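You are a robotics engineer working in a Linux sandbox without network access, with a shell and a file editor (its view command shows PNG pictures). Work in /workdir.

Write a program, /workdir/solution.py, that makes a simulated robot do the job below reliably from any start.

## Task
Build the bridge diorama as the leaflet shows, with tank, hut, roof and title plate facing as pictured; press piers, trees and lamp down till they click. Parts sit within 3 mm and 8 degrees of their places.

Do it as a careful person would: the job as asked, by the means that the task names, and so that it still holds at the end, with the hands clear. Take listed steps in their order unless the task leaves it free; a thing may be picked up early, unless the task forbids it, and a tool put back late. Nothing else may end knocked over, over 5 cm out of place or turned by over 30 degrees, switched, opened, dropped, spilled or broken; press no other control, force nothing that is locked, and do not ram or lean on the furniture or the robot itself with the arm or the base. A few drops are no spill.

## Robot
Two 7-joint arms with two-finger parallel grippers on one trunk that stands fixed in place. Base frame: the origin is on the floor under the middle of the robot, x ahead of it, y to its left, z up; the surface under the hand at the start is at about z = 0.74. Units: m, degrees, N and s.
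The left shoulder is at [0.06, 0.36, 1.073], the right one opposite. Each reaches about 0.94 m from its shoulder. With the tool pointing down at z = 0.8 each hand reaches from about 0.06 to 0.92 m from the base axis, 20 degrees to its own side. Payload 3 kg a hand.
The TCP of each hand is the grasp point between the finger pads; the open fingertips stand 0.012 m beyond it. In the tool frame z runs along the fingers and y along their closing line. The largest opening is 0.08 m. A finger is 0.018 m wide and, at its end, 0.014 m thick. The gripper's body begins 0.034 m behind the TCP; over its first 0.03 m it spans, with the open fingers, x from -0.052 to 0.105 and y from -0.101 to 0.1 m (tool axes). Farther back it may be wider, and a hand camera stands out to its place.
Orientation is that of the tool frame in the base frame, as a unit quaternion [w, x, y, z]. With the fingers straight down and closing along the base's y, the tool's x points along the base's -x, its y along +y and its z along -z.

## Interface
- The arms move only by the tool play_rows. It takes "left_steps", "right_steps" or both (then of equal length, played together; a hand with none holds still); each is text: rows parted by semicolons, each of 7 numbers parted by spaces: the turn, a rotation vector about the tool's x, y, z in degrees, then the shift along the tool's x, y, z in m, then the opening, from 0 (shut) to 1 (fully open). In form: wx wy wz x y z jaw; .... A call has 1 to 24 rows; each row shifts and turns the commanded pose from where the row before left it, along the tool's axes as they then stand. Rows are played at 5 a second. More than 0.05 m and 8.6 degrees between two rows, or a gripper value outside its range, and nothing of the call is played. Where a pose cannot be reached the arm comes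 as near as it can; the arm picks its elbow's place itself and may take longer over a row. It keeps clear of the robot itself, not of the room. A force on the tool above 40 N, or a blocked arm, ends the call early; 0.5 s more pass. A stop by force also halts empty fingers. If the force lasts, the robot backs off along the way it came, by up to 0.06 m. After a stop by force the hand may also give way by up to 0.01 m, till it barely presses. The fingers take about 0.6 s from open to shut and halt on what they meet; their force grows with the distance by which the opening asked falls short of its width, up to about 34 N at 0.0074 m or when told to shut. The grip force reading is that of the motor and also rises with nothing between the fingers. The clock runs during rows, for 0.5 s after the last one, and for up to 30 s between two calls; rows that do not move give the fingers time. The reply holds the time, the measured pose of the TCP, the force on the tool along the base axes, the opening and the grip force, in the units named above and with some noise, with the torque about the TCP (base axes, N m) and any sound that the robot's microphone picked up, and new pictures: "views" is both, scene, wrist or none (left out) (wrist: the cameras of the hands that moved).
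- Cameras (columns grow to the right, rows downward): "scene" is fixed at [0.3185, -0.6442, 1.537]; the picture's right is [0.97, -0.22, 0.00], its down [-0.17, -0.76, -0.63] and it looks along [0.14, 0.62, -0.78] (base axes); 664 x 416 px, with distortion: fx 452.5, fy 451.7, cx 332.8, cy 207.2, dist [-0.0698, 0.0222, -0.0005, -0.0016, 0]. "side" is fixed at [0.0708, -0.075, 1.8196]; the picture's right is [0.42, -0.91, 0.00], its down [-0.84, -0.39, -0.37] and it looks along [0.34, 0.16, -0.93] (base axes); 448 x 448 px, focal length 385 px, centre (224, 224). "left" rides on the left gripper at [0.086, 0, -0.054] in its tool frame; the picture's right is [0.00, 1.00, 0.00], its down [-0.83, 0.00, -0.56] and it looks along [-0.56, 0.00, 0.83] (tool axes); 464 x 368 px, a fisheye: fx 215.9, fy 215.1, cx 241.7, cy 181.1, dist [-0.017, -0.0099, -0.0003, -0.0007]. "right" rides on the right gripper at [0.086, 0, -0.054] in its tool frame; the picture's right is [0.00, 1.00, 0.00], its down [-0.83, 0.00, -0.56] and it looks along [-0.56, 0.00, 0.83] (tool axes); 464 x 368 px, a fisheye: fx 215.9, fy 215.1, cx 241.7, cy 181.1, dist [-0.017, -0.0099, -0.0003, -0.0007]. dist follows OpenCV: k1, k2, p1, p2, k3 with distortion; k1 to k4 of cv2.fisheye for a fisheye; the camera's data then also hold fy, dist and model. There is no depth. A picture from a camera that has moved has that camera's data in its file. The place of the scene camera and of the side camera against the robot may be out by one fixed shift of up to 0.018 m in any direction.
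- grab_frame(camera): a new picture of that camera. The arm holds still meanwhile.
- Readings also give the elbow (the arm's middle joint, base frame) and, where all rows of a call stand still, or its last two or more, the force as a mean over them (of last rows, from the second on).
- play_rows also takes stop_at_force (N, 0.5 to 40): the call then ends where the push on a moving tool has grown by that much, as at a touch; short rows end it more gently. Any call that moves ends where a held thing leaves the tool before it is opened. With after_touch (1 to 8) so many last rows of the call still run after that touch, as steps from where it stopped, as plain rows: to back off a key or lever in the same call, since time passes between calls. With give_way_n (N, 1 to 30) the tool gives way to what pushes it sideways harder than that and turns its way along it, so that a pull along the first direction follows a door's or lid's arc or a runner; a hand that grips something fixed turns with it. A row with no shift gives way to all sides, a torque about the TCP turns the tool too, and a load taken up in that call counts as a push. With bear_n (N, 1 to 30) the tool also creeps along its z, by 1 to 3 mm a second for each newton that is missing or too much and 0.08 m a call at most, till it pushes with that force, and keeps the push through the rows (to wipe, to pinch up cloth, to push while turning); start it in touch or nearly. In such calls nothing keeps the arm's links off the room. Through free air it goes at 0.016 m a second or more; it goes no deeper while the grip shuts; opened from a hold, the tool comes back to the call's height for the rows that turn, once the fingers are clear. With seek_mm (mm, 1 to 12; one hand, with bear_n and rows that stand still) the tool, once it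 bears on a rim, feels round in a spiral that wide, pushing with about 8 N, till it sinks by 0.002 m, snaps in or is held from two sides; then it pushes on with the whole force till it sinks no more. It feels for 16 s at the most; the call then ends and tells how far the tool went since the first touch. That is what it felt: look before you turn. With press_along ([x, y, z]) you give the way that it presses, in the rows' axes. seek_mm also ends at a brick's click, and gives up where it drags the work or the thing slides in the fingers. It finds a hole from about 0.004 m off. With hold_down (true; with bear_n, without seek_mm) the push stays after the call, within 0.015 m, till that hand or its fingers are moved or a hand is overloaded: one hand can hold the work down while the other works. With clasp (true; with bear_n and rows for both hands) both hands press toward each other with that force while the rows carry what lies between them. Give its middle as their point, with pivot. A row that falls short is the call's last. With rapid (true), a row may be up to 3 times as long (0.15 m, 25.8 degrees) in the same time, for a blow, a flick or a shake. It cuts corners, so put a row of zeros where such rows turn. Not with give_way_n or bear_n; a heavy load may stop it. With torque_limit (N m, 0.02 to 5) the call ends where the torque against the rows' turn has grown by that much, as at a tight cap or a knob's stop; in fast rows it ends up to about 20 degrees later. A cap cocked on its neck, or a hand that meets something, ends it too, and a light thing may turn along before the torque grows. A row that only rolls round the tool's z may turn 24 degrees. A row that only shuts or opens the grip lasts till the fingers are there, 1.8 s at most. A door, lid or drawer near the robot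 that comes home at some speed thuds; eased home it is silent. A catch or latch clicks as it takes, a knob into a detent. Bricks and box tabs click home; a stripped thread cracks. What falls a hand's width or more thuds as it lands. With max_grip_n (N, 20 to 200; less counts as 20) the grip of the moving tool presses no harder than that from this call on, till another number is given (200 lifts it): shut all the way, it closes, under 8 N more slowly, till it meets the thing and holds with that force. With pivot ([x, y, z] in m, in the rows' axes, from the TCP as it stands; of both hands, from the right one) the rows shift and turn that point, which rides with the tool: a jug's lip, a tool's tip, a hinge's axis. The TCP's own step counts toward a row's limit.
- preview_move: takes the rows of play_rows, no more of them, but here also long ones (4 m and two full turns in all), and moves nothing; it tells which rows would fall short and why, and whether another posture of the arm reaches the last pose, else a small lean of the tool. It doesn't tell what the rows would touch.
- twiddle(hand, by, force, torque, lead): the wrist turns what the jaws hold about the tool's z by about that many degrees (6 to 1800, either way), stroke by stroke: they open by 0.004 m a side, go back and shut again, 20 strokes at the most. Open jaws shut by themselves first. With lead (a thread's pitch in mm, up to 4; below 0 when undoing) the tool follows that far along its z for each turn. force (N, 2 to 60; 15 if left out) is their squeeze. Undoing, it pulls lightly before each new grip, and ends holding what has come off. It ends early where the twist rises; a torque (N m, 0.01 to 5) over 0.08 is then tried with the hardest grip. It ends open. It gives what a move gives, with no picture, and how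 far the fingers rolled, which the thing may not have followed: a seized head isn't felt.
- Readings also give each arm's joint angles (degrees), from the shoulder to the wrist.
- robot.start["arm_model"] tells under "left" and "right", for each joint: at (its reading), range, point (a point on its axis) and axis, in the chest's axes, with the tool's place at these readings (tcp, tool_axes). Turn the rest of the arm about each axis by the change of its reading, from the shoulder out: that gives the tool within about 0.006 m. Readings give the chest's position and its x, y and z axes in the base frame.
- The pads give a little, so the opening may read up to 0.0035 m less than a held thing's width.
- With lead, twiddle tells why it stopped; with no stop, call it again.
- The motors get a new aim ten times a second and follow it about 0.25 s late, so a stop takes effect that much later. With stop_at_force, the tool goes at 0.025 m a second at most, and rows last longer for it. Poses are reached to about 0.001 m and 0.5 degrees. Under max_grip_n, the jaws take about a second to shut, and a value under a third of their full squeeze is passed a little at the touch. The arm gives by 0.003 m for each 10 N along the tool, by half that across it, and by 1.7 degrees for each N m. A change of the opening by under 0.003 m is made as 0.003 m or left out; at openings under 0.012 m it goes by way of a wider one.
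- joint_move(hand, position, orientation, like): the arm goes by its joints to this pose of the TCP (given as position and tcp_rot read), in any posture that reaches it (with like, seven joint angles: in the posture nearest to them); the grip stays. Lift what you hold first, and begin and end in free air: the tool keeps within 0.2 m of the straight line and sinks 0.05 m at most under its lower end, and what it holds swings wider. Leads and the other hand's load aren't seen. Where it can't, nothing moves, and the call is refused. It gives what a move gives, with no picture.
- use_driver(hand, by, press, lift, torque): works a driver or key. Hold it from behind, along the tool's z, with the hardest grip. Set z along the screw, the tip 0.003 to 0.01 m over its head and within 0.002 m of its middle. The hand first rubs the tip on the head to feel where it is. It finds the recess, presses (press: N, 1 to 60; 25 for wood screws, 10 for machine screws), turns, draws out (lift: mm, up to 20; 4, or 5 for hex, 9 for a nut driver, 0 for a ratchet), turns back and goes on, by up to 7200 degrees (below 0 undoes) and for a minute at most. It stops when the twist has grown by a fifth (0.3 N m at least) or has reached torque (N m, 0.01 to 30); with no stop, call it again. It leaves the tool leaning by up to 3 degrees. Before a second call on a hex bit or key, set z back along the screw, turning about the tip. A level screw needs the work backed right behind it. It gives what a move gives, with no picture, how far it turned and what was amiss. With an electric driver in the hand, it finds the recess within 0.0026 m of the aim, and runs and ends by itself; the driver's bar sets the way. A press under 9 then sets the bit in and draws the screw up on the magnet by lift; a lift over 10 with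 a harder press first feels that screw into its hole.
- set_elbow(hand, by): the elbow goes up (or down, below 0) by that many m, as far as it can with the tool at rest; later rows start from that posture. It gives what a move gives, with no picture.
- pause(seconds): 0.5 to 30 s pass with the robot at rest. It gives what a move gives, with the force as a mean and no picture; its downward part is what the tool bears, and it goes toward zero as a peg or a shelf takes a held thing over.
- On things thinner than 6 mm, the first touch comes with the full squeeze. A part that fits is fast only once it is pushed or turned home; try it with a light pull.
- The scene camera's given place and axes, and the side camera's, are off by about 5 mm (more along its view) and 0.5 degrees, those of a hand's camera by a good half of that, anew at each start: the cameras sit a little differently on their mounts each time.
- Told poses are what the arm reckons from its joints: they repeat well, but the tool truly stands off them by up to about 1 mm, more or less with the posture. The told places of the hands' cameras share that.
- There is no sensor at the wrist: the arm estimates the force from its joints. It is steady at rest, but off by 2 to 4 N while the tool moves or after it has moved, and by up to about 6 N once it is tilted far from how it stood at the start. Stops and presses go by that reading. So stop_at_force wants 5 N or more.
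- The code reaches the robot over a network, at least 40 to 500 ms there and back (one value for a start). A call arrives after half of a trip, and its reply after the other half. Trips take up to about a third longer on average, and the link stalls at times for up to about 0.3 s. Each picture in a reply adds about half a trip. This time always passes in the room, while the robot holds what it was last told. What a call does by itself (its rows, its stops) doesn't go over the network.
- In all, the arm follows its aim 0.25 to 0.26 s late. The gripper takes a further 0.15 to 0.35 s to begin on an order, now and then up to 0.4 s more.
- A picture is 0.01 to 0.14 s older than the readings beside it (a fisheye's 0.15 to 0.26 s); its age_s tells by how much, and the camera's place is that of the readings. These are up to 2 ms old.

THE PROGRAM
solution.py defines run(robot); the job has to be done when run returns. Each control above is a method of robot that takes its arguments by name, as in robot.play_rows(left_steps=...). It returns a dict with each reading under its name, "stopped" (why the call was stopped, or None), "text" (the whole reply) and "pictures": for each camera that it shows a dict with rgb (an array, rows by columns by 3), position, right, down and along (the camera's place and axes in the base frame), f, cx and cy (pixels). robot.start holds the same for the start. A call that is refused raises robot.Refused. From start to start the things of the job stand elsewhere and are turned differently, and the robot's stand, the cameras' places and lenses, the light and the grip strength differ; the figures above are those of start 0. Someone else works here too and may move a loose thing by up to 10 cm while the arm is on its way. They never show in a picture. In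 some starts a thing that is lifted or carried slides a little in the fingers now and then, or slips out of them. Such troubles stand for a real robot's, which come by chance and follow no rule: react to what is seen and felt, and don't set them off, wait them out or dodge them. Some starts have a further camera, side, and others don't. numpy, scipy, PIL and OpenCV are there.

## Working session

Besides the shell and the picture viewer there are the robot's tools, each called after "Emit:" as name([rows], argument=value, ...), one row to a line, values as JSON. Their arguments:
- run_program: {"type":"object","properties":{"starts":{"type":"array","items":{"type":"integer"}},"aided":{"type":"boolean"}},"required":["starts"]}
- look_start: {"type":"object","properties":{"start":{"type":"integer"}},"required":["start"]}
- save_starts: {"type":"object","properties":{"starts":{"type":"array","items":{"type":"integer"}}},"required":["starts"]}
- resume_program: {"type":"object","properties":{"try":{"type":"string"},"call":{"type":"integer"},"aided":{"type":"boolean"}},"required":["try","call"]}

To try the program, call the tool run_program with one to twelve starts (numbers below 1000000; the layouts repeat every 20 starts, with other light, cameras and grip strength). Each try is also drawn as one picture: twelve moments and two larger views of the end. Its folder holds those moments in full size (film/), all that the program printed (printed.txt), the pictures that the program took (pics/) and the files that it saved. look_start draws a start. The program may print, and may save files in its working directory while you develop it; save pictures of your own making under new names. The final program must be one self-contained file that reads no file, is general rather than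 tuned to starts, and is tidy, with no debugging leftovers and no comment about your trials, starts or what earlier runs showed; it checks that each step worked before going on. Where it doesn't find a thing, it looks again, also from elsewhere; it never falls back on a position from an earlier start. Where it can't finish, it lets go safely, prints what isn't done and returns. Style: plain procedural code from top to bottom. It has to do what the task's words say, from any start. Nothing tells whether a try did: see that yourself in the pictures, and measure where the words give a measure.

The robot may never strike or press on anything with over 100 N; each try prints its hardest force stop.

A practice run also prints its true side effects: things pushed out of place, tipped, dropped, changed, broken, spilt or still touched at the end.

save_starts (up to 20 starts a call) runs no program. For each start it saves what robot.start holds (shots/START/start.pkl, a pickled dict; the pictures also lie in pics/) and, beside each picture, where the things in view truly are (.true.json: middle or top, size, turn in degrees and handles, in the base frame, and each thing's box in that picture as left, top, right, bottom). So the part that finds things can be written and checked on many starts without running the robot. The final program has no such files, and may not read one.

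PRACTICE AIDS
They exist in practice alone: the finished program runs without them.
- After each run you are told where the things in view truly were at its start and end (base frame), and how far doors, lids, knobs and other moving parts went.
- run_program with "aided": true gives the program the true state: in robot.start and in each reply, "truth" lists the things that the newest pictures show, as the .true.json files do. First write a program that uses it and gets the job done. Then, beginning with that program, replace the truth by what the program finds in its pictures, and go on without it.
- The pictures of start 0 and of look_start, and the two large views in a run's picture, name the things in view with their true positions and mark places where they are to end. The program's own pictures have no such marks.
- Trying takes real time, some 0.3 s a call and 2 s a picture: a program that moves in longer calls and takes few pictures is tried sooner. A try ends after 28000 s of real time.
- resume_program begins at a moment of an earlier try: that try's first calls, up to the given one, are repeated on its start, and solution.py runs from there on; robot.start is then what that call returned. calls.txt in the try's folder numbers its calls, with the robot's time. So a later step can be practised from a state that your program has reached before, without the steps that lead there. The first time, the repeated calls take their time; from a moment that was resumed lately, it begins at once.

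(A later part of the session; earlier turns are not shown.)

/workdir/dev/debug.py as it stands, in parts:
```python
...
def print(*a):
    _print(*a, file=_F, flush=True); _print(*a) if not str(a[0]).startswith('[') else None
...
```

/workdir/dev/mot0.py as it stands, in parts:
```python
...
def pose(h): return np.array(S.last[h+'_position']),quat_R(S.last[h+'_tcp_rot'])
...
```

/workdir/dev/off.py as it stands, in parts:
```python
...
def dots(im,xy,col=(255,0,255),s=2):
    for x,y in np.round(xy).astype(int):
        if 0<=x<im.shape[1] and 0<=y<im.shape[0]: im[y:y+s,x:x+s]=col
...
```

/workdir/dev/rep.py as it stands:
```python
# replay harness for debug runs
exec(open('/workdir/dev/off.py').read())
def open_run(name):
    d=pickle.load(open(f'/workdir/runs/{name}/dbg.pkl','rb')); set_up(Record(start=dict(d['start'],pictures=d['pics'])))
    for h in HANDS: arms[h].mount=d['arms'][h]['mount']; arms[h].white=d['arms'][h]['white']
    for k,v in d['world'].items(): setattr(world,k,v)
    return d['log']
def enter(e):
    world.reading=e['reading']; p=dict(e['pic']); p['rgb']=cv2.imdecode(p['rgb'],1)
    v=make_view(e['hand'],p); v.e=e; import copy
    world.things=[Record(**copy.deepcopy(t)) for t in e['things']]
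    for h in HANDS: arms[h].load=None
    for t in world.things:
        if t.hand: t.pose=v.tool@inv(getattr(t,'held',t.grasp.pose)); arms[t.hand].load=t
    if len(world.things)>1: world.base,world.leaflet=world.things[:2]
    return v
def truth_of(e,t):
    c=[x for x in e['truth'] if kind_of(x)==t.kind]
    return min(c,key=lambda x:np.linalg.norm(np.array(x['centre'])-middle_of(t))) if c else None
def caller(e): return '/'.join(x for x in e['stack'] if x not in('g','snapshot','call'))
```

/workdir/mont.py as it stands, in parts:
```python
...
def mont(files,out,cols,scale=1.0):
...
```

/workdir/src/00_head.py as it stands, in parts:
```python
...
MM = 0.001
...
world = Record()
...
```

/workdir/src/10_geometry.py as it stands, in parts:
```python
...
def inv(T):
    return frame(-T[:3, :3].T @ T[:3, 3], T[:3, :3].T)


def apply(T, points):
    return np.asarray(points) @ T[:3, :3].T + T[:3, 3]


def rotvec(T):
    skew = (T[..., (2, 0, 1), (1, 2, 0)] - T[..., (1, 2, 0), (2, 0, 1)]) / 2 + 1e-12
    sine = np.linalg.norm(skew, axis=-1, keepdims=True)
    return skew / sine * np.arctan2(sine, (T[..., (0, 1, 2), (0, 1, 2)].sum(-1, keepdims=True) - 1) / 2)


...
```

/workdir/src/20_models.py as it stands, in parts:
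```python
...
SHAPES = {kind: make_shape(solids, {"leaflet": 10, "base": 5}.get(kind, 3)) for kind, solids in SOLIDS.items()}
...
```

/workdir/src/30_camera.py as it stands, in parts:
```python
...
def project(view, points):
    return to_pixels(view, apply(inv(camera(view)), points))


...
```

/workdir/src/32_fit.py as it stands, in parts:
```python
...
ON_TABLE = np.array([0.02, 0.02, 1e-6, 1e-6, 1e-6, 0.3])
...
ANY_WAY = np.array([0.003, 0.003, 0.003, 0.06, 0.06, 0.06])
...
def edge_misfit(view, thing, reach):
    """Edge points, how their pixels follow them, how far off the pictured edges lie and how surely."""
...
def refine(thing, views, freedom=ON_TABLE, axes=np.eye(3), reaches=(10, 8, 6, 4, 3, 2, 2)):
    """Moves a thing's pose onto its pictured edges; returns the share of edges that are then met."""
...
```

```bash
cd /workdir && cut -c1-170 runs/016_start11/log.txt | head -70; for s in 0 5 8 16 12 19; do echo "== $s"; grep SITS runs/016_start$s/log.txt | cut -c1-190; done
```

```text
[53 88s p16] survey cpu 46 ['base', 'leaflet', 'deck', 'tank', 'roof', 'truss', 'truss', 'plate', 'tree', 'tree', 'hut', 'pier', 'pier', 'lamp'] {'left': array([-3.5,  3.
[53 88s p16] PLAN pier cpu 6.3: lay l 1.3 w66.7277666548774 tilt42 at [266.2 401.6] gcost 3.7 > l 0.5 w66.7277666548774 tilt42 at [347. -48.]
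[58 125s p17]   spot pier True cpu 1.0 est-true [-0.4  1.2 -0. ]  tilt 90.0/90
[58 125s p17]   facing True est-true [-0.4  1.2 -0. ]  tilt 90.0/90
Trying again: the fingers did not close on the pier.
[63 135s p17] PLAN pier cpu 5.9: lay l 1.3 w66.72776665906713 tilt42 at [263.9 402.5] gcost 3.7 > l 0.5 w66.72776665906713 tilt42 at [347. -48.]
[67 144s p18]   spot pier True cpu 0.8 est-true [-1.2  0.3 -0. ]  tilt 90.0/90
[67 144s p18]   facing True est-true [-1.2  0.3 -0. ]  tilt 90.0/90
[67 144s p18]   pick False gap 79.0
[67 144s p18] PLAN pier cpu 2.6: lay l 1.2 w26.000000000000004 tilt42 at [246.7 375.1] gcost 1.5 > l 2.3 w26.000000000000004 tilt42 at [437. 698.]
[71 151s p19]   spot pier True cpu 0.9 est-true [-1.   0.6 -0. ]  tilt 90.0/90
[75 159s p19]   pick True gap 26.3
[78 163s p20]   load gap 26.1 slid [-0.3 -0.1 -0.7] est-true [-1.8 -1.  -1.3]  tilt 89.8/89
[78 163s p20]   spot truss True cpu 0.6 est-true [-3.   0.1 -0.2] yaw -0.3 tilt 0.0/0
[83 171s p20] PLAN pier cpu 1.9: lay l 3.2 w15 tilt30 at [437. 698.] gcost 0.0 > l 0.2 w15 tilt60 at [422. 685.]
[89 181s p21]   spot pier True cpu 1.4 est-true [-1.7  1.2 -0. ]  tilt 90.0/90
[93 190s p21]   pick True gap 15.0
[97 196s p22]   load gap 15.0 slid [ 0.8  0.8 -0.4] est-true [-0.   0.4 -0.5] yaw 0.1 tilt 0.1/1
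[102 204s p22] PLAN pier cpu 0.7: insert l 0.2 w20 tilt0 at [422. 685.] gcost 0.0 > l 0.9 w20 tilt0 at [462.7 188.8]
[107 213s p23]   spot pier True cpu 1.1 est-true [-1.6  1.5 -0. ]  tilt 90.0/90
[107 213s p23]   facing True est-true [-1.6  1.5 -0. ]  tilt 90.0/90
[107 213s p23]   pick False gap 32.9
[107 213s p23] PLAN pier cpu 2.2: lay l 0.5 w15 tilt30 at [316.8 616.3] gcost 0.0 > l 0.4 w15 tilt60 at [362. 685.]
[111 226s p24]   spot pier True cpu 1.1 est-true [-2.3 -0.9 -0. ]  tilt 90.0/90
[115 234s p24]   pick True gap 15.0
[119 241s p25]   load gap 15.0 slid [ 0.4  0.7 -2.3] est-true [ 0.7  0.4 -2.2] yaw 0.1 tilt 0.1/1
[124 250s p25] PLAN pier cpu 0.5: insert l 0.2 w20 tilt0 at [362. 685.] gcost 0.0 > l 0.9 w20 tilt0 at [462.7 188.8]
[129 256s p26]   spot pier True cpu 1.1 est-true [-1.6 -0.2 -0. ] yaw -0.7 tilt 0.0/0
[129 256s p26]   facing False est-true [-3.1 -0.9 -0. ]  tilt 180.0/0
[132 262s p27]   facing True est-true [-1.7 -0.2  0. ] yaw -0.8 tilt 0.0/0
[132 262s p27]   pick False gap 32.9
[132 262s p27] PLAN pier cpu 0.6: insert l 0.2 w20 tilt0 at [416.3 684.8] gcost 0.0 > l 0.9 w20 tilt0 at [462.7 188.8]
[136 267s p28]   spot pier True cpu 1.1 est-true [-1.1  1.3 -0. ] yaw -0.1 tilt 0.0/0
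[136 267s p28]   facing False est-true [-1.1  1.3 -0. ] yaw -0.1 tilt 0.0/0
[139 271s p29]   facing True est-true [-1.   1.2 -0. ] yaw -0.2 tilt 0.0/0
[139 271s p29]   pick False gap 32.9
[139 271s p29] PLAN pier cpu 0.6: insert l 0.2 w20 tilt0 at [361.  685.2] gcost 0.0 > l 0.9 w20 tilt0 at [462.7 188.8]
[143 276s p30]   spot pier True cpu 1.2 est-true [-1.6  0.1 -0. ] yaw -0.9 tilt 0.0/0
[143 276s p30]   facing False est-true [-3.1 -0.7 -0. ]  tilt 180.0/0
[146 281s p31]   facing True est-true [-1.7 -0.2 -0. ] yaw -0.9 tilt 0.0/0
[146 281s p31]   pick False gap 32.9
[146 281s p31] PLAN pier cpu 0.6: insert l 0.2 w20 tilt0 at [416.3 684.8] gcost 0.0 > l 0.9 w20 tilt0 at [462.7 188.8]
[150 287s p32]   spot pier True cpu 1.1 est-true [-1.2  1.  -0. ] yaw -0.1 tilt 0.0/0
[150 287s p32]   facing False est-true [-1.2  1.  -0. ] yaw -0.1 tilt 0.0/0
[153 291s p33]   facing True est-true [-1.1  0.9 -0. ] yaw -0.2 tilt 0.0/0
[153 291s p33]   pick False gap 32.9
[153 291s p33] PLAN pier cpu 0.6: insert l 0.2 w20 tilt0 at [360.9 684.9] gcost 0.0 > l 0.9 w20 tilt0 at [462.7 188.8]
[157 296s p34]   spot pier True cpu 1.2 est-true [-1.5  0.1 -0. ] yaw -0.9 tilt 0.0/0
[157 296s p34]   facing False est-true [-3.  -0.7 -0. ]  tilt 180.0/0
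[160 301s p35]   facing True est-true [-1.7 -0.2 -0. ] yaw -0.9 tilt 0.0/0
[160 301s p35]   pick False gap 32.9
[160 301s p35] PLAN pier cpu 0.5: insert l 0.2 w20 tilt0 at [416.3 684.8] gcost 0.0 > l 0.9 w20 tilt0 at [462.7 188.8]
[164 307s p36]   spot pier True cpu 1.1 est-true [-1.2  1.  -0. ] yaw -0.2 tilt 0.0/0
[164 307s p36]   facing False est-true [-1.2  1.  -0. ] yaw -0.2 tilt 0.0/0
[167 311s p37]   facing True est-true [-1.   0.9  0. ] yaw -0.2 tilt 0.0/0
[167 311s p37]   pick False gap 32.9
[167 311s p37] PLAN pier cpu 0.6: insert l 0.2 w20 tilt0 at [361.  684.9] gcost 0.0 > l 0.9 w20 tilt0 at [462.7 188.8]
[171 316s p38]   spot pier True cpu 1.2 est-true [-1.5 -0.1 -0. ] yaw -0.9 tilt 0.0/0
[171 316s p38]   facing False est-true [-3.1 -0.9 -0. ]  tilt 180.0/0
[174 321s p39]   facing True est-true [-1.6 -0.3 -0. ] yaw -0.8 tilt 0.0/0
[174 321s p39]   pick False gap 32.9
[174 321s p39] PLAN pier cpu 0.6: insert l 0.2 w20 tilt0 at [416.4 684.7] gcost 0.0 > l 0.9 w20 tilt0 at [462.7 188.8]
[178 327s p40]   spot pier True cpu 1.2 est-true [-1.3  1.1 -0. ] yaw -0.2 tilt 0.0/0
[178 327s p40]   facing False est-true [-1.3  1.2 -0. ] yaw -0.2 tilt 0.0/0
[181 331s p41]   facing True est-true [-1.1  1.   0. ] yaw -0.3 tilt 0.0/0
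[181 331s p41]   pick False gap 32.9
[181 331s p41] PLAN pier cpu 0.6: insert l 0.2 w20 tilt0 at [360.9 685. ] gcost 0.0 > l 0.9 w20 tilt0 at [462.7 188.8]
[185 336s p42]   spot pier True cpu 1.2 est-true [-1.8 -0.2 -0. ] yaw -0.9 tilt 0.0/0
[185 336s p42]   facing False est-true [-3.3 -1.  -0. ]  tilt 180.0/0
[188 341s p43]   facing True est-true [-1.9 -0.4 -0. ] yaw -0.9 tilt 0.0/0
== 0
[512 792s p91]   SITS deck True est-true [ 0.7  0.2 -1.1] yaw 0.0 tilt 0.0/0 TRUE on base [0. 0.] foot 34.0 mid 40.0 yaw 1.0 tilt 0
[512 792s p91]   SITS tank True est-true [ 0.4 -0.1 -0.3] yaw 1.0 tilt 0.0/0 TRUE on base [7.  0.4] foot 42.0 mid 58.0 yaw 0.0 tilt 0
[512 792s p91]   SITS truss True est-true [ 0.6 -0.  -0.6] yaw 0.0 tilt 0.0/0 TRUE on base [-0.9 36. ] foot 34.0 mid 51.0 yaw 1.0 tilt 0
[512 792s p91]   SITS truss True est-true [ 0.7 -0.5 -0.6] yaw 0.0 tilt 0.0/0 TRUE on base [ -0.1 -36.1] foot 34.0 mid 51.0 yaw -179.0 tilt 0
[512 792s p91]   SITS plate True est-true [-0.3 -0.3 -0.6] yaw 1.0 tilt 0.0/0 TRUE on base [  0.7 -71.1] foot 14.0 mid 23.0 yaw 0.0 tilt 0
[512 792s p91]   SITS hut False est-true [1.7 0.2 0. ] yaw 90.7 tilt 1.3/0 TRUE on base [119.1  58.3] foot 42.0 mid 59.0 yaw 0.0 tilt 0
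[512 792s p91]   SITS roof True est-true [1.5 0.3 0.1] yaw 1.0 tilt 0.0/0 TRUE on base [119.1  58.3] foot 69.0 mid 80.0 yaw 0.0 tilt 0
== 5
[494 901s p84]   SITS deck False est-true [-0.1  2.5 -0.6] yaw -0.1 tilt 0.7/0 TRUE on base [0. 0.] foot 34.0 mid 40.0 yaw 0.0 tilt 0
[494 901s p84]   SITS tank True est-true [ 0.1 -0.1 -0.3] yaw -0.6 tilt 0.0/0 TRUE on base [7. 0.] foot 42.0 mid 58.0 yaw 0.0 tilt 0
[494 901s p84]   SITS truss True est-true [ 0.1 -0.1 -0.6] yaw -0.6 tilt 0.0/0 TRUE on base [ 0. 36.] foot 34.0 mid 51.0 yaw -180.0 tilt 0
[494 901s p84]   SITS truss True est-true [ 0.1  0.6 -0.6] yaw -0.6 tilt 0.0/0 TRUE on base [  0. -36.] foot 34.0 mid 51.0 yaw 0.0 tilt 0
[494 901s p84]   SITS plate False est-true [0.8 0.4 0.3] yaw -0.6 tilt 6.5/0 TRUE on base [ -0. -72.] foot 14.0 mid 23.0 yaw 0.0 tilt 0
[494 901s p84]   SITS hut False est-true [-1.7  0.2  0.1] yaw 90.0 tilt 0.5/0 TRUE on base [120.  57.] foot 42.0 mid 59.0 yaw 0.0 tilt 0
[494 901s p84]   SITS roof True est-true [-1.1 -0.3  0.1] yaw -0.6 tilt 0.0/0 TRUE on base [120.  57.] foot 69.0 mid 80.0 yaw 0.0 tilt 0
== 8
[254 461s p49]   SITS plate True est-true [-0.4  0.3 -0.5] yaw -0.0 tilt 0.0/0 TRUE on base [ -0.2 -71.2] foot 14.0 mid 23.0 yaw 0.0 tilt 0
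[456 828s p81]   SITS deck False est-true [ 1.4  1.6 -1. ] yaw -0.1 tilt 0.7/0 TRUE on base [0. 0.] foot 34.0 mid 40.0 yaw -180.0 tilt 0
[456 828s p81]   SITS tank True est-true [ 0.3  0.5 -0.3] yaw 0.0 tilt 0.0/0 TRUE on base [8.2 0.4] foot 42.0 mid 58.0 yaw 0.0 tilt 0
[456 828s p81]   SITS truss True est-true [ 0.9 -0.  -0.5] yaw 0.0 tilt 0.0/0 TRUE on base [ 0.6 35.7] foot 34.0 mid 51.0 yaw -180.0 tilt 0
[456 828s p81]   SITS truss True est-true [ 0.  -1.  -0.5] yaw 0.0 tilt 0.0/0 TRUE on base [ -0.6 -35.7] foot 34.0 mid 51.0 yaw 0.0 tilt 0
[456 828s p81]   SITS plate True est-true [ 0.6 -0.5 -0.5] yaw 0.0 tilt 0.0/0 TRUE on base [  0.1 -72.1] foot 14.0 mid 23.0 yaw 0.0 tilt 0
[456 828s p81]   SITS hut True est-true [ 0.9  0.1 -0.5] yaw 0.0 tilt 0.0/0 TRUE on base [120.7  56.8] foot 42.0 mid 59.0 yaw 0.0 tilt 0
[456 828s p81]   SITS roof True est-true [0.9 0.1 0.1] yaw 1.0 tilt 0.0/0 TRUE on base [120.7  56.8] foot 69.0 mid 80.0 yaw 179.0 tilt 0
== 16
[508 834s p88]   SITS deck False est-true [ 0.3  1.8 -0.6] yaw -0.1 tilt 2.9/0 TRUE on base [-1.  0.] foot 34.0 mid 40.0 yaw -180.0 tilt 0
[508 834s p88]   SITS tank True est-true [-0.5  1.4 -0.3] yaw 0.2 tilt 0.0/0 TRUE on base [8. 1.] foot 42.0 mid 58.0 yaw 0.0 tilt 0
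[508 834s p88]   SITS truss True est-true [ 0.5 -0.2 -0.6] yaw 0.2 tilt 0.0/0 TRUE on base [-1. 36.] foot 34.0 mid 51.0 yaw -180.0 tilt 0
[508 834s p88]   SITS truss True est-true [ 0.5  0.6 -0.6] yaw 0.2 tilt 0.0/0 TRUE on base [  0. -36.] foot 34.0 mid 51.0 yaw -180.0 tilt 0
[508 834s p88]   SITS plate True est-true [ 0.5  0.5 -0.6] yaw 0.2 tilt 0.0/0 TRUE on base [ -0. -72.] foot 14.0 mid 23.0 yaw 0.0 tilt 0
[508 834s p88]   SITS hut True est-true [-0.2  0.8 -0.5] yaw 0.2 tilt 0.0/0 TRUE on base [120.  58.] foot 42.0 mid 59.0 yaw 0.0 tilt 0
[508 834s p88]   SITS roof True est-true [-0.2  0.8  0.1] yaw 0.2 tilt 0.0/0 TRUE on base [120.  58.] foot 69.0 mid 80.0 yaw 0.0 tilt 0
== 12
[225 464s p41]   SITS tank True est-true [-1.6  0.9 -0.3] yaw 1.0 tilt 0.0/0 TRUE on base [ 7.  -1.2] foot 42.0 mid 58.0 yaw -1.0 tilt 0
[496 1002s p85]   SITS deck True est-true [-0.6 -0.6 -1.1] yaw 0.0 tilt 0.0/0 TRUE on base [ 1. -1.] foot 34.0 mid 40.0 yaw 0.0 tilt 0
[496 1002s p85]   SITS tank True est-true [-0.9  0.7 -0.3] yaw 1.0 tilt 0.0/0 TRUE on base [ 7.  -1.2] foot 42.0 mid 58.0 yaw -1.0 tilt 0
[496 1002s p85]   SITS truss True est-true [ 0.4  0.2 -0.5] yaw 0.0 tilt 0.0/0 TRUE on base [ 0.3 36. ] foot 34.0 mid 51.0 yaw -180.0 tilt 0
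[496 1002s p85]   SITS truss True est-true [ 0.4  0.7 -0.5] yaw 1.0 tilt 0.0/0 TRUE on base [ -0.3 -36. ] foot 34.0 mid 51.0 yaw -1.0 tilt 0
[496 1002s p85]   SITS plate True est-true [ 0.3  0.9 -0.5] yaw 1.0 tilt 0.0/0 TRUE on base [ -0.5 -72. ] foot 14.0 mid 23.0 yaw -1.0 tilt 0
[496 1002s p85]   SITS hut True est-true [-0.7 -0.6 -0.5] yaw 0.0 tilt 0.0/0 TRUE on base [121.   55.8] foot 42.0 mid 59.0 yaw 0.0 tilt 0
[496 1002s p85]   SITS roof True est-true [-1.8 -0.6  0.1] yaw 0.0 tilt 0.0/0 TRUE on base [121.   54.8] foot 69.0 mid 80.0 yaw -180.0 tilt 0
== 19
[320 494s p60]   SITS plate True est-true [ 1.   0.9 -0.5] yaw 0.6 tilt 0.0/0 TRUE on base [  1.3 -73. ] foot 14.0 mid 23.0 yaw 0.0 tilt 0
[538 860s p94]   SITS deck True est-true [ 0.1  0.  -1.1] yaw -0.4 tilt 0.0/0 TRUE on base [-1. -0.] foot 34.0 mid 40.0 yaw -179.0 tilt 0
[538 860s p94]   SITS tank True est-true [ 0.1  1.7 -0.3] yaw 0.6 tilt 0.0/0 TRUE on base [8.  0.1] foot 42.0 mid 58.0 yaw 0.0 tilt 0
[538 860s p94]   SITS truss True est-true [ 0.1  0.8 -0.5] yaw 0.6 tilt 0.0/0 TRUE on base [-0.6 36. ] foot 34.0 mid 51.0 yaw -180.0 tilt 0
[538 860s p94]   SITS truss True est-true [ 0.1  0.3 -0.5] yaw -0.4 tilt 0.0/0 TRUE on base [ -0.4 -36. ] foot 34.0 mid 51.0 yaw 1.0 tilt 0
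[538 860s p94]   SITS plate True est-true [ 0.1  0.5 -0.5] yaw 0.6 tilt 0.0/0 TRUE on base [  0.3 -72. ] foot 14.0 mid 23.0 yaw 0.0 tilt 0
[538 860s p94]   SITS hut True est-true [ 0.3  1.7 -0.5] yaw -0.4 tilt 0.0/0 TRUE on base [120.   58.1] foot 42.0 mid 59.0 yaw 1.0 tilt 0
[538 860s p94]   SITS roof True est-true [0.3 0.7 0.1] yaw -0.4 tilt 0.0/0 TRUE on base [119.   58.1] foot 69.0 mid 80.0 yaw 1.0 tilt 0
```

```bash
cd /workdir && cat tmp/t36.py; export OMP_NUM_THREADS=1 OPENBLAS_NUM_THREADS=1; python3 tmp/t36.py 016_start15:47:base 016_start14:50:base
```

```text
exec(open('/workdir/dev/rep.py').read())
# t36 run:pic:kind ... -> full picture with the edges of the thing as the program had it after the picture
ims=[]
for a in sys.argv[1:]:
    r,n,kind=a.split(':'); log=open_run(r); e=log[int(n)-1]; v=enter(e)
    c=[t for t in world.things if t.kind==kind]; t=min(c,key=lambda t:np.linalg.norm(middle_of(t)-v.tool[:3,3]))
    if not t.hand: print('before',(middle_of(t)-truth_of(e,t)['centre'])/MM); print(rank(t,[t.pose],[v])[0][0]); spot_again(t,[v])
    print(a,caller(e),(middle_of(t)-truth_of(e,t)['centre'])/MM)
    im=cv2.resize(np.clip(v.rgb[...,::-1],0,255).astype(np.uint8),None,fx=1.5,fy=1.5); P,sl,off,w=edge_misfit(v,t,2); px=project(v,P)*1.5
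    dots(im,px[w>.3]); dots(im,px[w<=.3],(0,255,255)); ims.append(im[:480,40:680])
mont(ims,'/workdir/tmp/a.png',2,1)
before [ 1.48 -0.05  0.5 ]
0.4833179807484972
016_start15:47:base fill_seat/insert/line_up/look_at_load [3.47 0.93 0.5 ]
before [-0.59 -1.82  0.5 ]
0.6035728570817698
016_start14:50:base fill_seat/insert/line_up/look_at_load [-0.98 -3.52  0.5 ]
```

View /workdir/tmp/a.png

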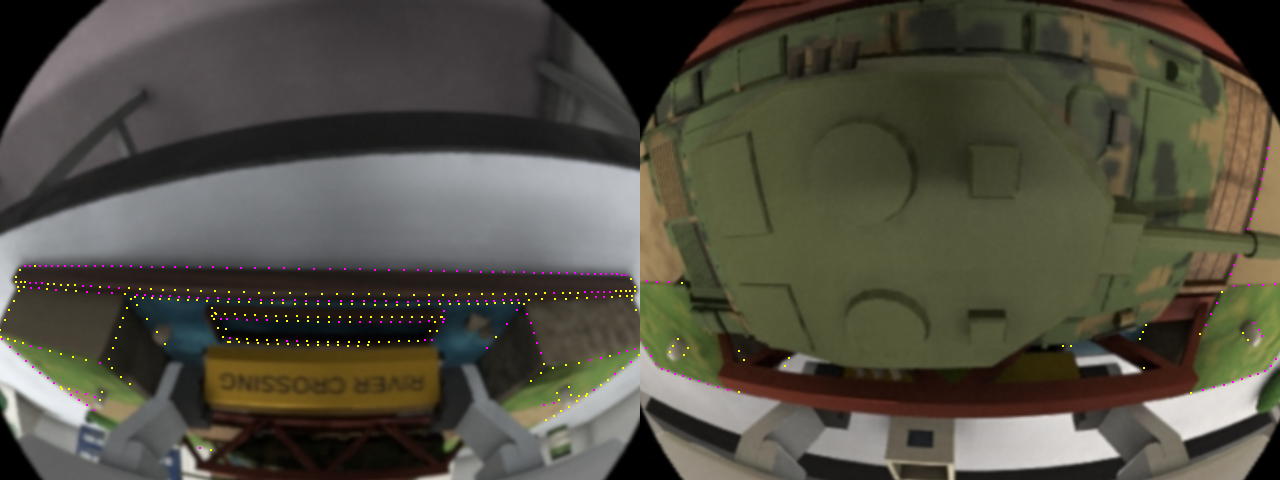

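```bash
cd /workdir && export OMP_NUM_THREADS=1 OPENBLAS_NUM_THREADS=1; cat > tmp/t39.py <<'EOF'
exec(open('/workdir/dev/rep.py').read())
ims=[]
for a in sys.argv[1:]:
    r,n=a.split(':'); log=open_run(r); e=log[int(n)-1]; v=enter(e); b=world.base
    good=log[16]['things'][0]['pose']; x=truth_of(e,b); print('survey',(apply(good,SHAPES['base'].middle)-x['centre'])/MM, math.degrees(math.atan2(good[1,0],good[0,0])),x['yaw'])
    b.pose=good.copy()
    for t in world.things:
        if t.seat is not None: t.pose=b.pose@t.seat
    def draw():
        k=3; im=cv2.resize(np.clip(255*(v.rgb[...,::-1]/255)**.6,0,255).astype(np.uint8),None,fx=k,fy=k,interpolation=cv2.INTER_CUBIC); P,sl,off,w=edge_misfit(v,b,4); px=(project(v,P)+.5)*k-1
        dots(im,px[w>.3]); dots(im,px[w<=.3],(0,255,255)); ims.append(im[500:900,60:1380])
    draw()
    for fr in (ON_TABLE,ANY_WAY):
        b.pose=good.copy(); m=refine(b,[v],fr); D=inv(good)@b.pose; print(a,m,D[:3,3]/MM,np.degrees(rotvec(D)),'at slot',(apply(D,(0,-.072,.015))-(0,-.072,.015))/MM)
    draw()
mont(ims,'/workdir/tmp/a.png',1,1)
EOF
python3 tmp/t39.py 016_start15:47
```

```text
survey [-0.15 -0.09  0.5 ] -97.58828673076655 -97.0
016_start15:47 0.29646134033834776 [-1.33  3.4   0.  ] [-0.   0.  -0.1] at slot [-1.45  3.4   0.  ]
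016_start15:47 0.3259931761514002 [-0.23  1.25  0.74] [-0.65  0.21  0.17] at slot [0.05 1.42 1.55]
```

View /workdir/tmp/a.png

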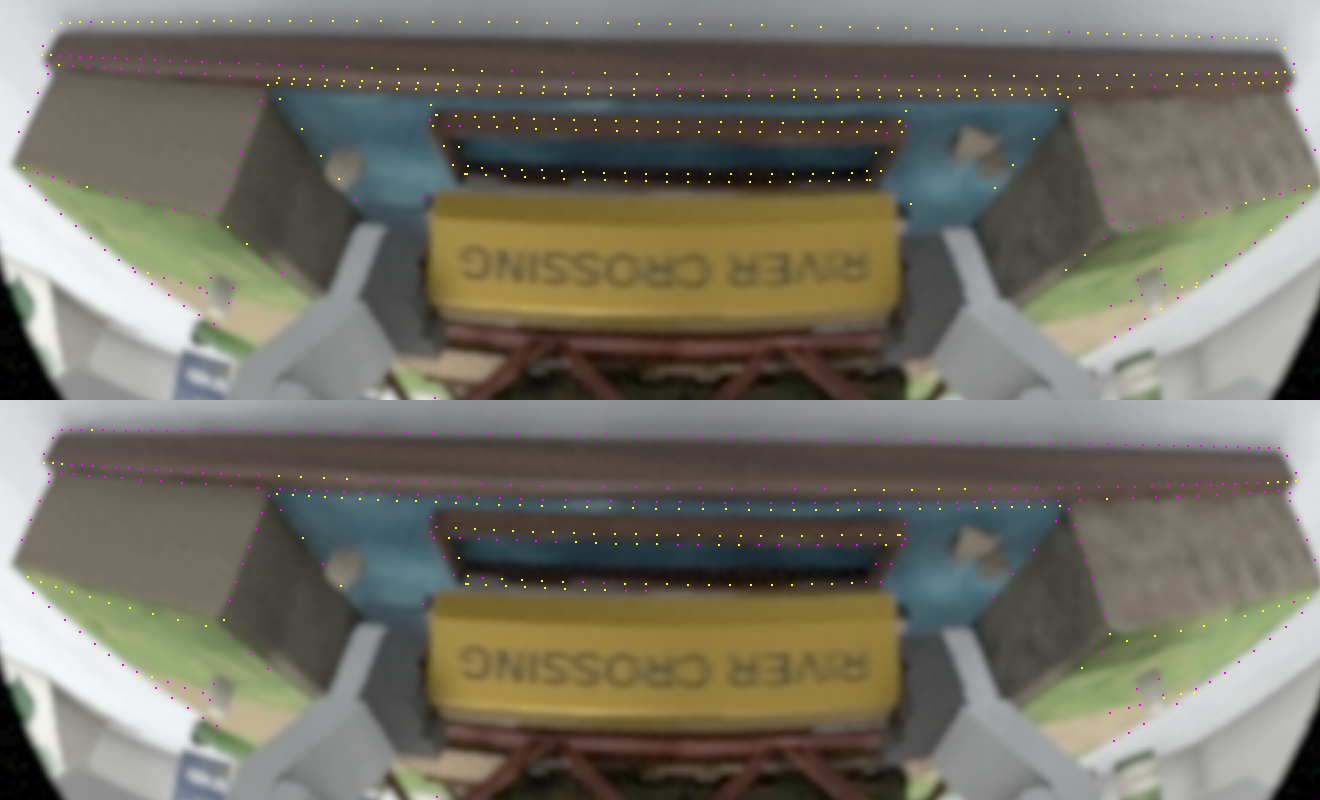

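```bash
cd /workdir && cat dev/shapefit.py; cat tmp/t12.py | head -50; grep -h TAP runs/016_start*/log.txt | awk '{print $5}' | sort | uniq -c
```

```text
exec(open('/workdir/dev/off.py').read())
src=open('/workdir/src/32_fit.py').read()
src=src.replace("    start, end = apply(thing.pose, shape.vertices[start[shown]])","    ia, ib = start[shown], end[shown]\n    start, end = apply(thing.pose, shape.vertices[start[shown]])").replace("    return points[keep], pixels[keep]","    STASH[:] = ia[edge][keep], ib[edge][keep], share[keep]\n    return points[keep], pixels[keep]")
STASH=[]; exec(src)
CAL={**pickle.load(open('/workdir/tmp/cal_0.pkl','rb')),**pickle.load(open('/workdir/tmp/cal_10.pkl','rb'))}
def groups(kind,starts=range(20)):
    G=[]; tag={'tank':'model'}.get(kind,kind)
    for s in starts:
        vs=open_start(s); whiten(vs)
        for h in HANDS: arms[h].mount=CAL[s][h]
        A=dict(arms); gs={}
        for v in vs:
            if v.tag!=tag: continue
            W=set_world(v.e); c=[t for t in W if t.kind==kind]
            t=min(c,key=lambda t:np.linalg.norm(project(v,apply(t.pose,SHAPES[kind].middle))-v.centre))
            if kind=='base': t.pose=CAL[s]['base']
            if kind=='lamp':
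                best=None
                for yaw in range(0,360,10):
                    for dz in (0,):
                        u=Record(**vars(t)); u.pose=frame((*t.truth['centre'][:2],TABLE+.008))@turn('z',yaw)@turn('y',93)@shift(z=-33.5)
                        uv=project(v,apply(u.pose,[(0,0,.005),(0,0,.01),(0,0,.03),(0,0,.04),(0,0,.058)]))
                        sc=likeness(tones(v,sample(v.rgb,uv[None])[0]),[MATERIALS.index(m) for m in('iron',)*4+('glow',)]).sum()
                        if best is None or sc>best[0]: best=(sc,u.pose)
                t.pose=best[1]
            g=gs.setdefault(tuple(t.truth['centre']),Record(s=s,arms=A,thing=t,world=W,views=[])); g.views.append(v); del v.e
        G+=gs.values()
    return G
def use(g): arms.update(g.arms); world.things=g.world
def shapefit(kind,fn,par,G,reaches=(4,4,3,3,2,2,2),fixed=(),zfree=1e-6,cal=False,tilt=False):
    keys=[k for k in par if k not in fixed]; n=len(keys)
    verts=lambda p:np.concatenate([np.array(s,float) for _,s in fn(p)])*MM
    SHAPES[kind]=make_shape(fn(par))
    for g in G: use(g); refine(g.thing,g.views,reaches=(8,8,6,4))
    for R in reaches:
        SHAPES[kind]=make_shape(fn(par)); V=verts(par); dV=[(verts({**par,k:par[k]+.01})-V)/.01 for k in keys]
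        H=np.eye(n)*3; b=np.zeros(n); keep=[]; sup=[]
        for g in G:
            use(g); t=g.thing; m=6+3*len(g.views)+12
            pri=np.r_[np.zeros(n),np.array([.02,.02,zfree,1e-6,1e-6,.3])**-2,np.full(3*len(g.views),(.25*MM)**-2),np.tile(np.repeat([0.004,0.006],3),2)**-2 if cal else np.full(12,1e14)]
            Hg=np.diag(pri); bg=np.zeros(n+m); piv=frame(apply(t.pose,SHAPES[kind].middle))
            for i,v in enumerate(g.views):
                P,sl,off,w=edge_misfit(v,t,R)
                if not len(P): continue
                ia,ib,sh=STASH; J=np.zeros((len(P),n+m)); sup.append(w.mean())
                for j,d in enumerate(dV): J[:,j]=(((d[ia]+(d[ib]-d[ia])*sh[:,None])@t.pose[:3,:3].T)*sl).sum(1)
                J[:,n:n+6]=lever(piv,P,sl); J[:,n+6+3*i:n+9+3*i]=sl
                k=n+m-12+6*HANDS.index(v.hand); J[:,k:k+6]=-lever(camera(v),P,sl)
                Hg+=(J.T*w)@J; bg+=(J.T*w)@off
            Ci=np.linalg.inv(Hg[n:,n:]); B=Hg[:n,n:]; H+=Hg[:n,:n]-B@Ci@B.T; b+=bg[:n]-B@Ci@bg[n:]; keep.append((Ci,B,bg[n:],piv))
        x=np.linalg.solve(H,b)
        for k,d in zip(keys,x): par[k]+=d
        for g,(Ci,B,bg,piv) in zip(G,keep):
            y=Ci@(bg-B.T@x); g.thing.pose=piv@twist(y[:6])@inv(piv)@g.thing.pose
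            for h,c in zip(HANDS,y[-12:].reshape(2,6)): g.arms[h].mount=g.arms[h].mount@twist(c)
    SHAPES[kind]=make_shape(fn(par))
    E=np.array([apply(g.thing.pose,SHAPES[kind].middle)-g.thing.truth['centre'] for g in G])*1000
    print(kind,{k:round(float(v),2) for k,v in par.items()},'sup',np.mean(sup).round(3),'err mean',E.mean(0),'sd',E.std(0))
    return par
exec(open('/workdir/dev/shapefit.py').read())
def base(p):
    return ([("plinth", box(-162, 162, -88, 88, 0, p['pl'])), ("water", box(-p['bx'], p['bx'], -p['wy'], p['wy'], 10, p['wt']))]
    + [("grass on soil", box(p['bx'] * s, p['ox'] * s, p['rd'] * t, p['by'] * t, 10, p['bt'])) for s in BOTH for t in BOTH]
    + [("road on soil", box(p['bx'] * s, p['ox'] * s, -p['rd'], p['rd'], 10, p['bt'])) for s in BOTH]
    + fence("stone", -p['px'], 0, p['sx'], p['sy'], p['sw'], 12, p['st']) + fence("stone", p['px'], 0, p['sx'], p['sy'], p['sw'], 12, p['st'])
    + fence("plinth", p['qx0'], p['qy0'], p['qx'], p['qy'], p['qw'], 12, p['qt'])
    + [("stone", box(p['hx']-p['hw'], p['hx']+p['hw'], p['hy']-p['hw'], p['hy']+p['hw'], 40, p['ht']))]
    + [("peg", lathe([(3, 40), (3, 49), (2, 51)], x, y, 8)) for x, y in ((p['lx'],p['ly']),(p['ax'],p['ay']),(p['cx'],p['cy']))])
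G=groups('base')
p=dict(pl=12,bx=76,wy=84,wt=13,ox=158,rd=28,by=84,bt=41.5,px=40,sx=10.45,sy=44.45,sw=3,st=18,qx0=0,qy0=-72,qx=38.6,qy=7.4,qw=2.2,qt=17,hx=120,hy=57,hw=14.6,ht=46.6,lx=102,ly=-46,ax=-108,ay=-56,cx=-122,cy=58)
shapefit('base',base,p,G,reaches=(3,2,2,2,2,2),cal=True)
def tank(p):
    return [("olive", [(x, y * s, z) for s in BOTH for x, y, z in (
        (p['a0'], p['aw'], 0), (p['a1'], p['aw'], 0), (p['r0'], p['w'], p['rz']), (p['r1'], p['tw'], p['t']), (p['f0'], p['w'], p['fz']), (p['f1'], p['tw'], p['t']), (p['n'], p['nw'], p['nz']))]),
             ("olive", [(x, y * s, z) for s in BOTH for x, y, z in (
                 (p['b0'], p['c0'], 18), (p['b1'], p['c1'], 18), (p['b2'], p['c2'], 18), (p['b3'], p['c3'], 18),
                 (p['d0'], p['e0'], p['T']), (p['d1'], p['e1'], p['T']), (p['d2'], p['e2'], p['T']), (p['d3'], p['e3'], p['T']))]),
             ("olive", prism('y',-p['g'],p['g'],[(0,p['g0']-p['g']),(0,p['g0']+p['g']),(67,p['g1']-p['g']),(67,p['g1']+p['g'])]))]
p=dict(a0=-55,a1=24,aw=24,r0=-66,r1=-64.3,rz=13.6,w=25,tw=25,t=19,f0=29.6,fz=15.6,f1=16.6,n=37,nw=17.5,nz=13.8,b0=-37,b1=-22,b2=-4,b3=5,c0=13,c1=18.5,c2=17,c3=5.5,d0=-35,d1=-21,d2=-3.4,d3=5.5,e0=12,e1=16.3,e2=15.3,e3=5.5,T=32,g=1.2,g0=27.7,g1=27.7)
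G=groups('tank'); shapefit('tank',tank,p,G,reaches=(4,3,3,3,2,2,2))
     31 deck
     13 hut
      9 lamp
     22 pier
    438 plate
      9 roof
    103 tank
     18 tree
     22 truss
```

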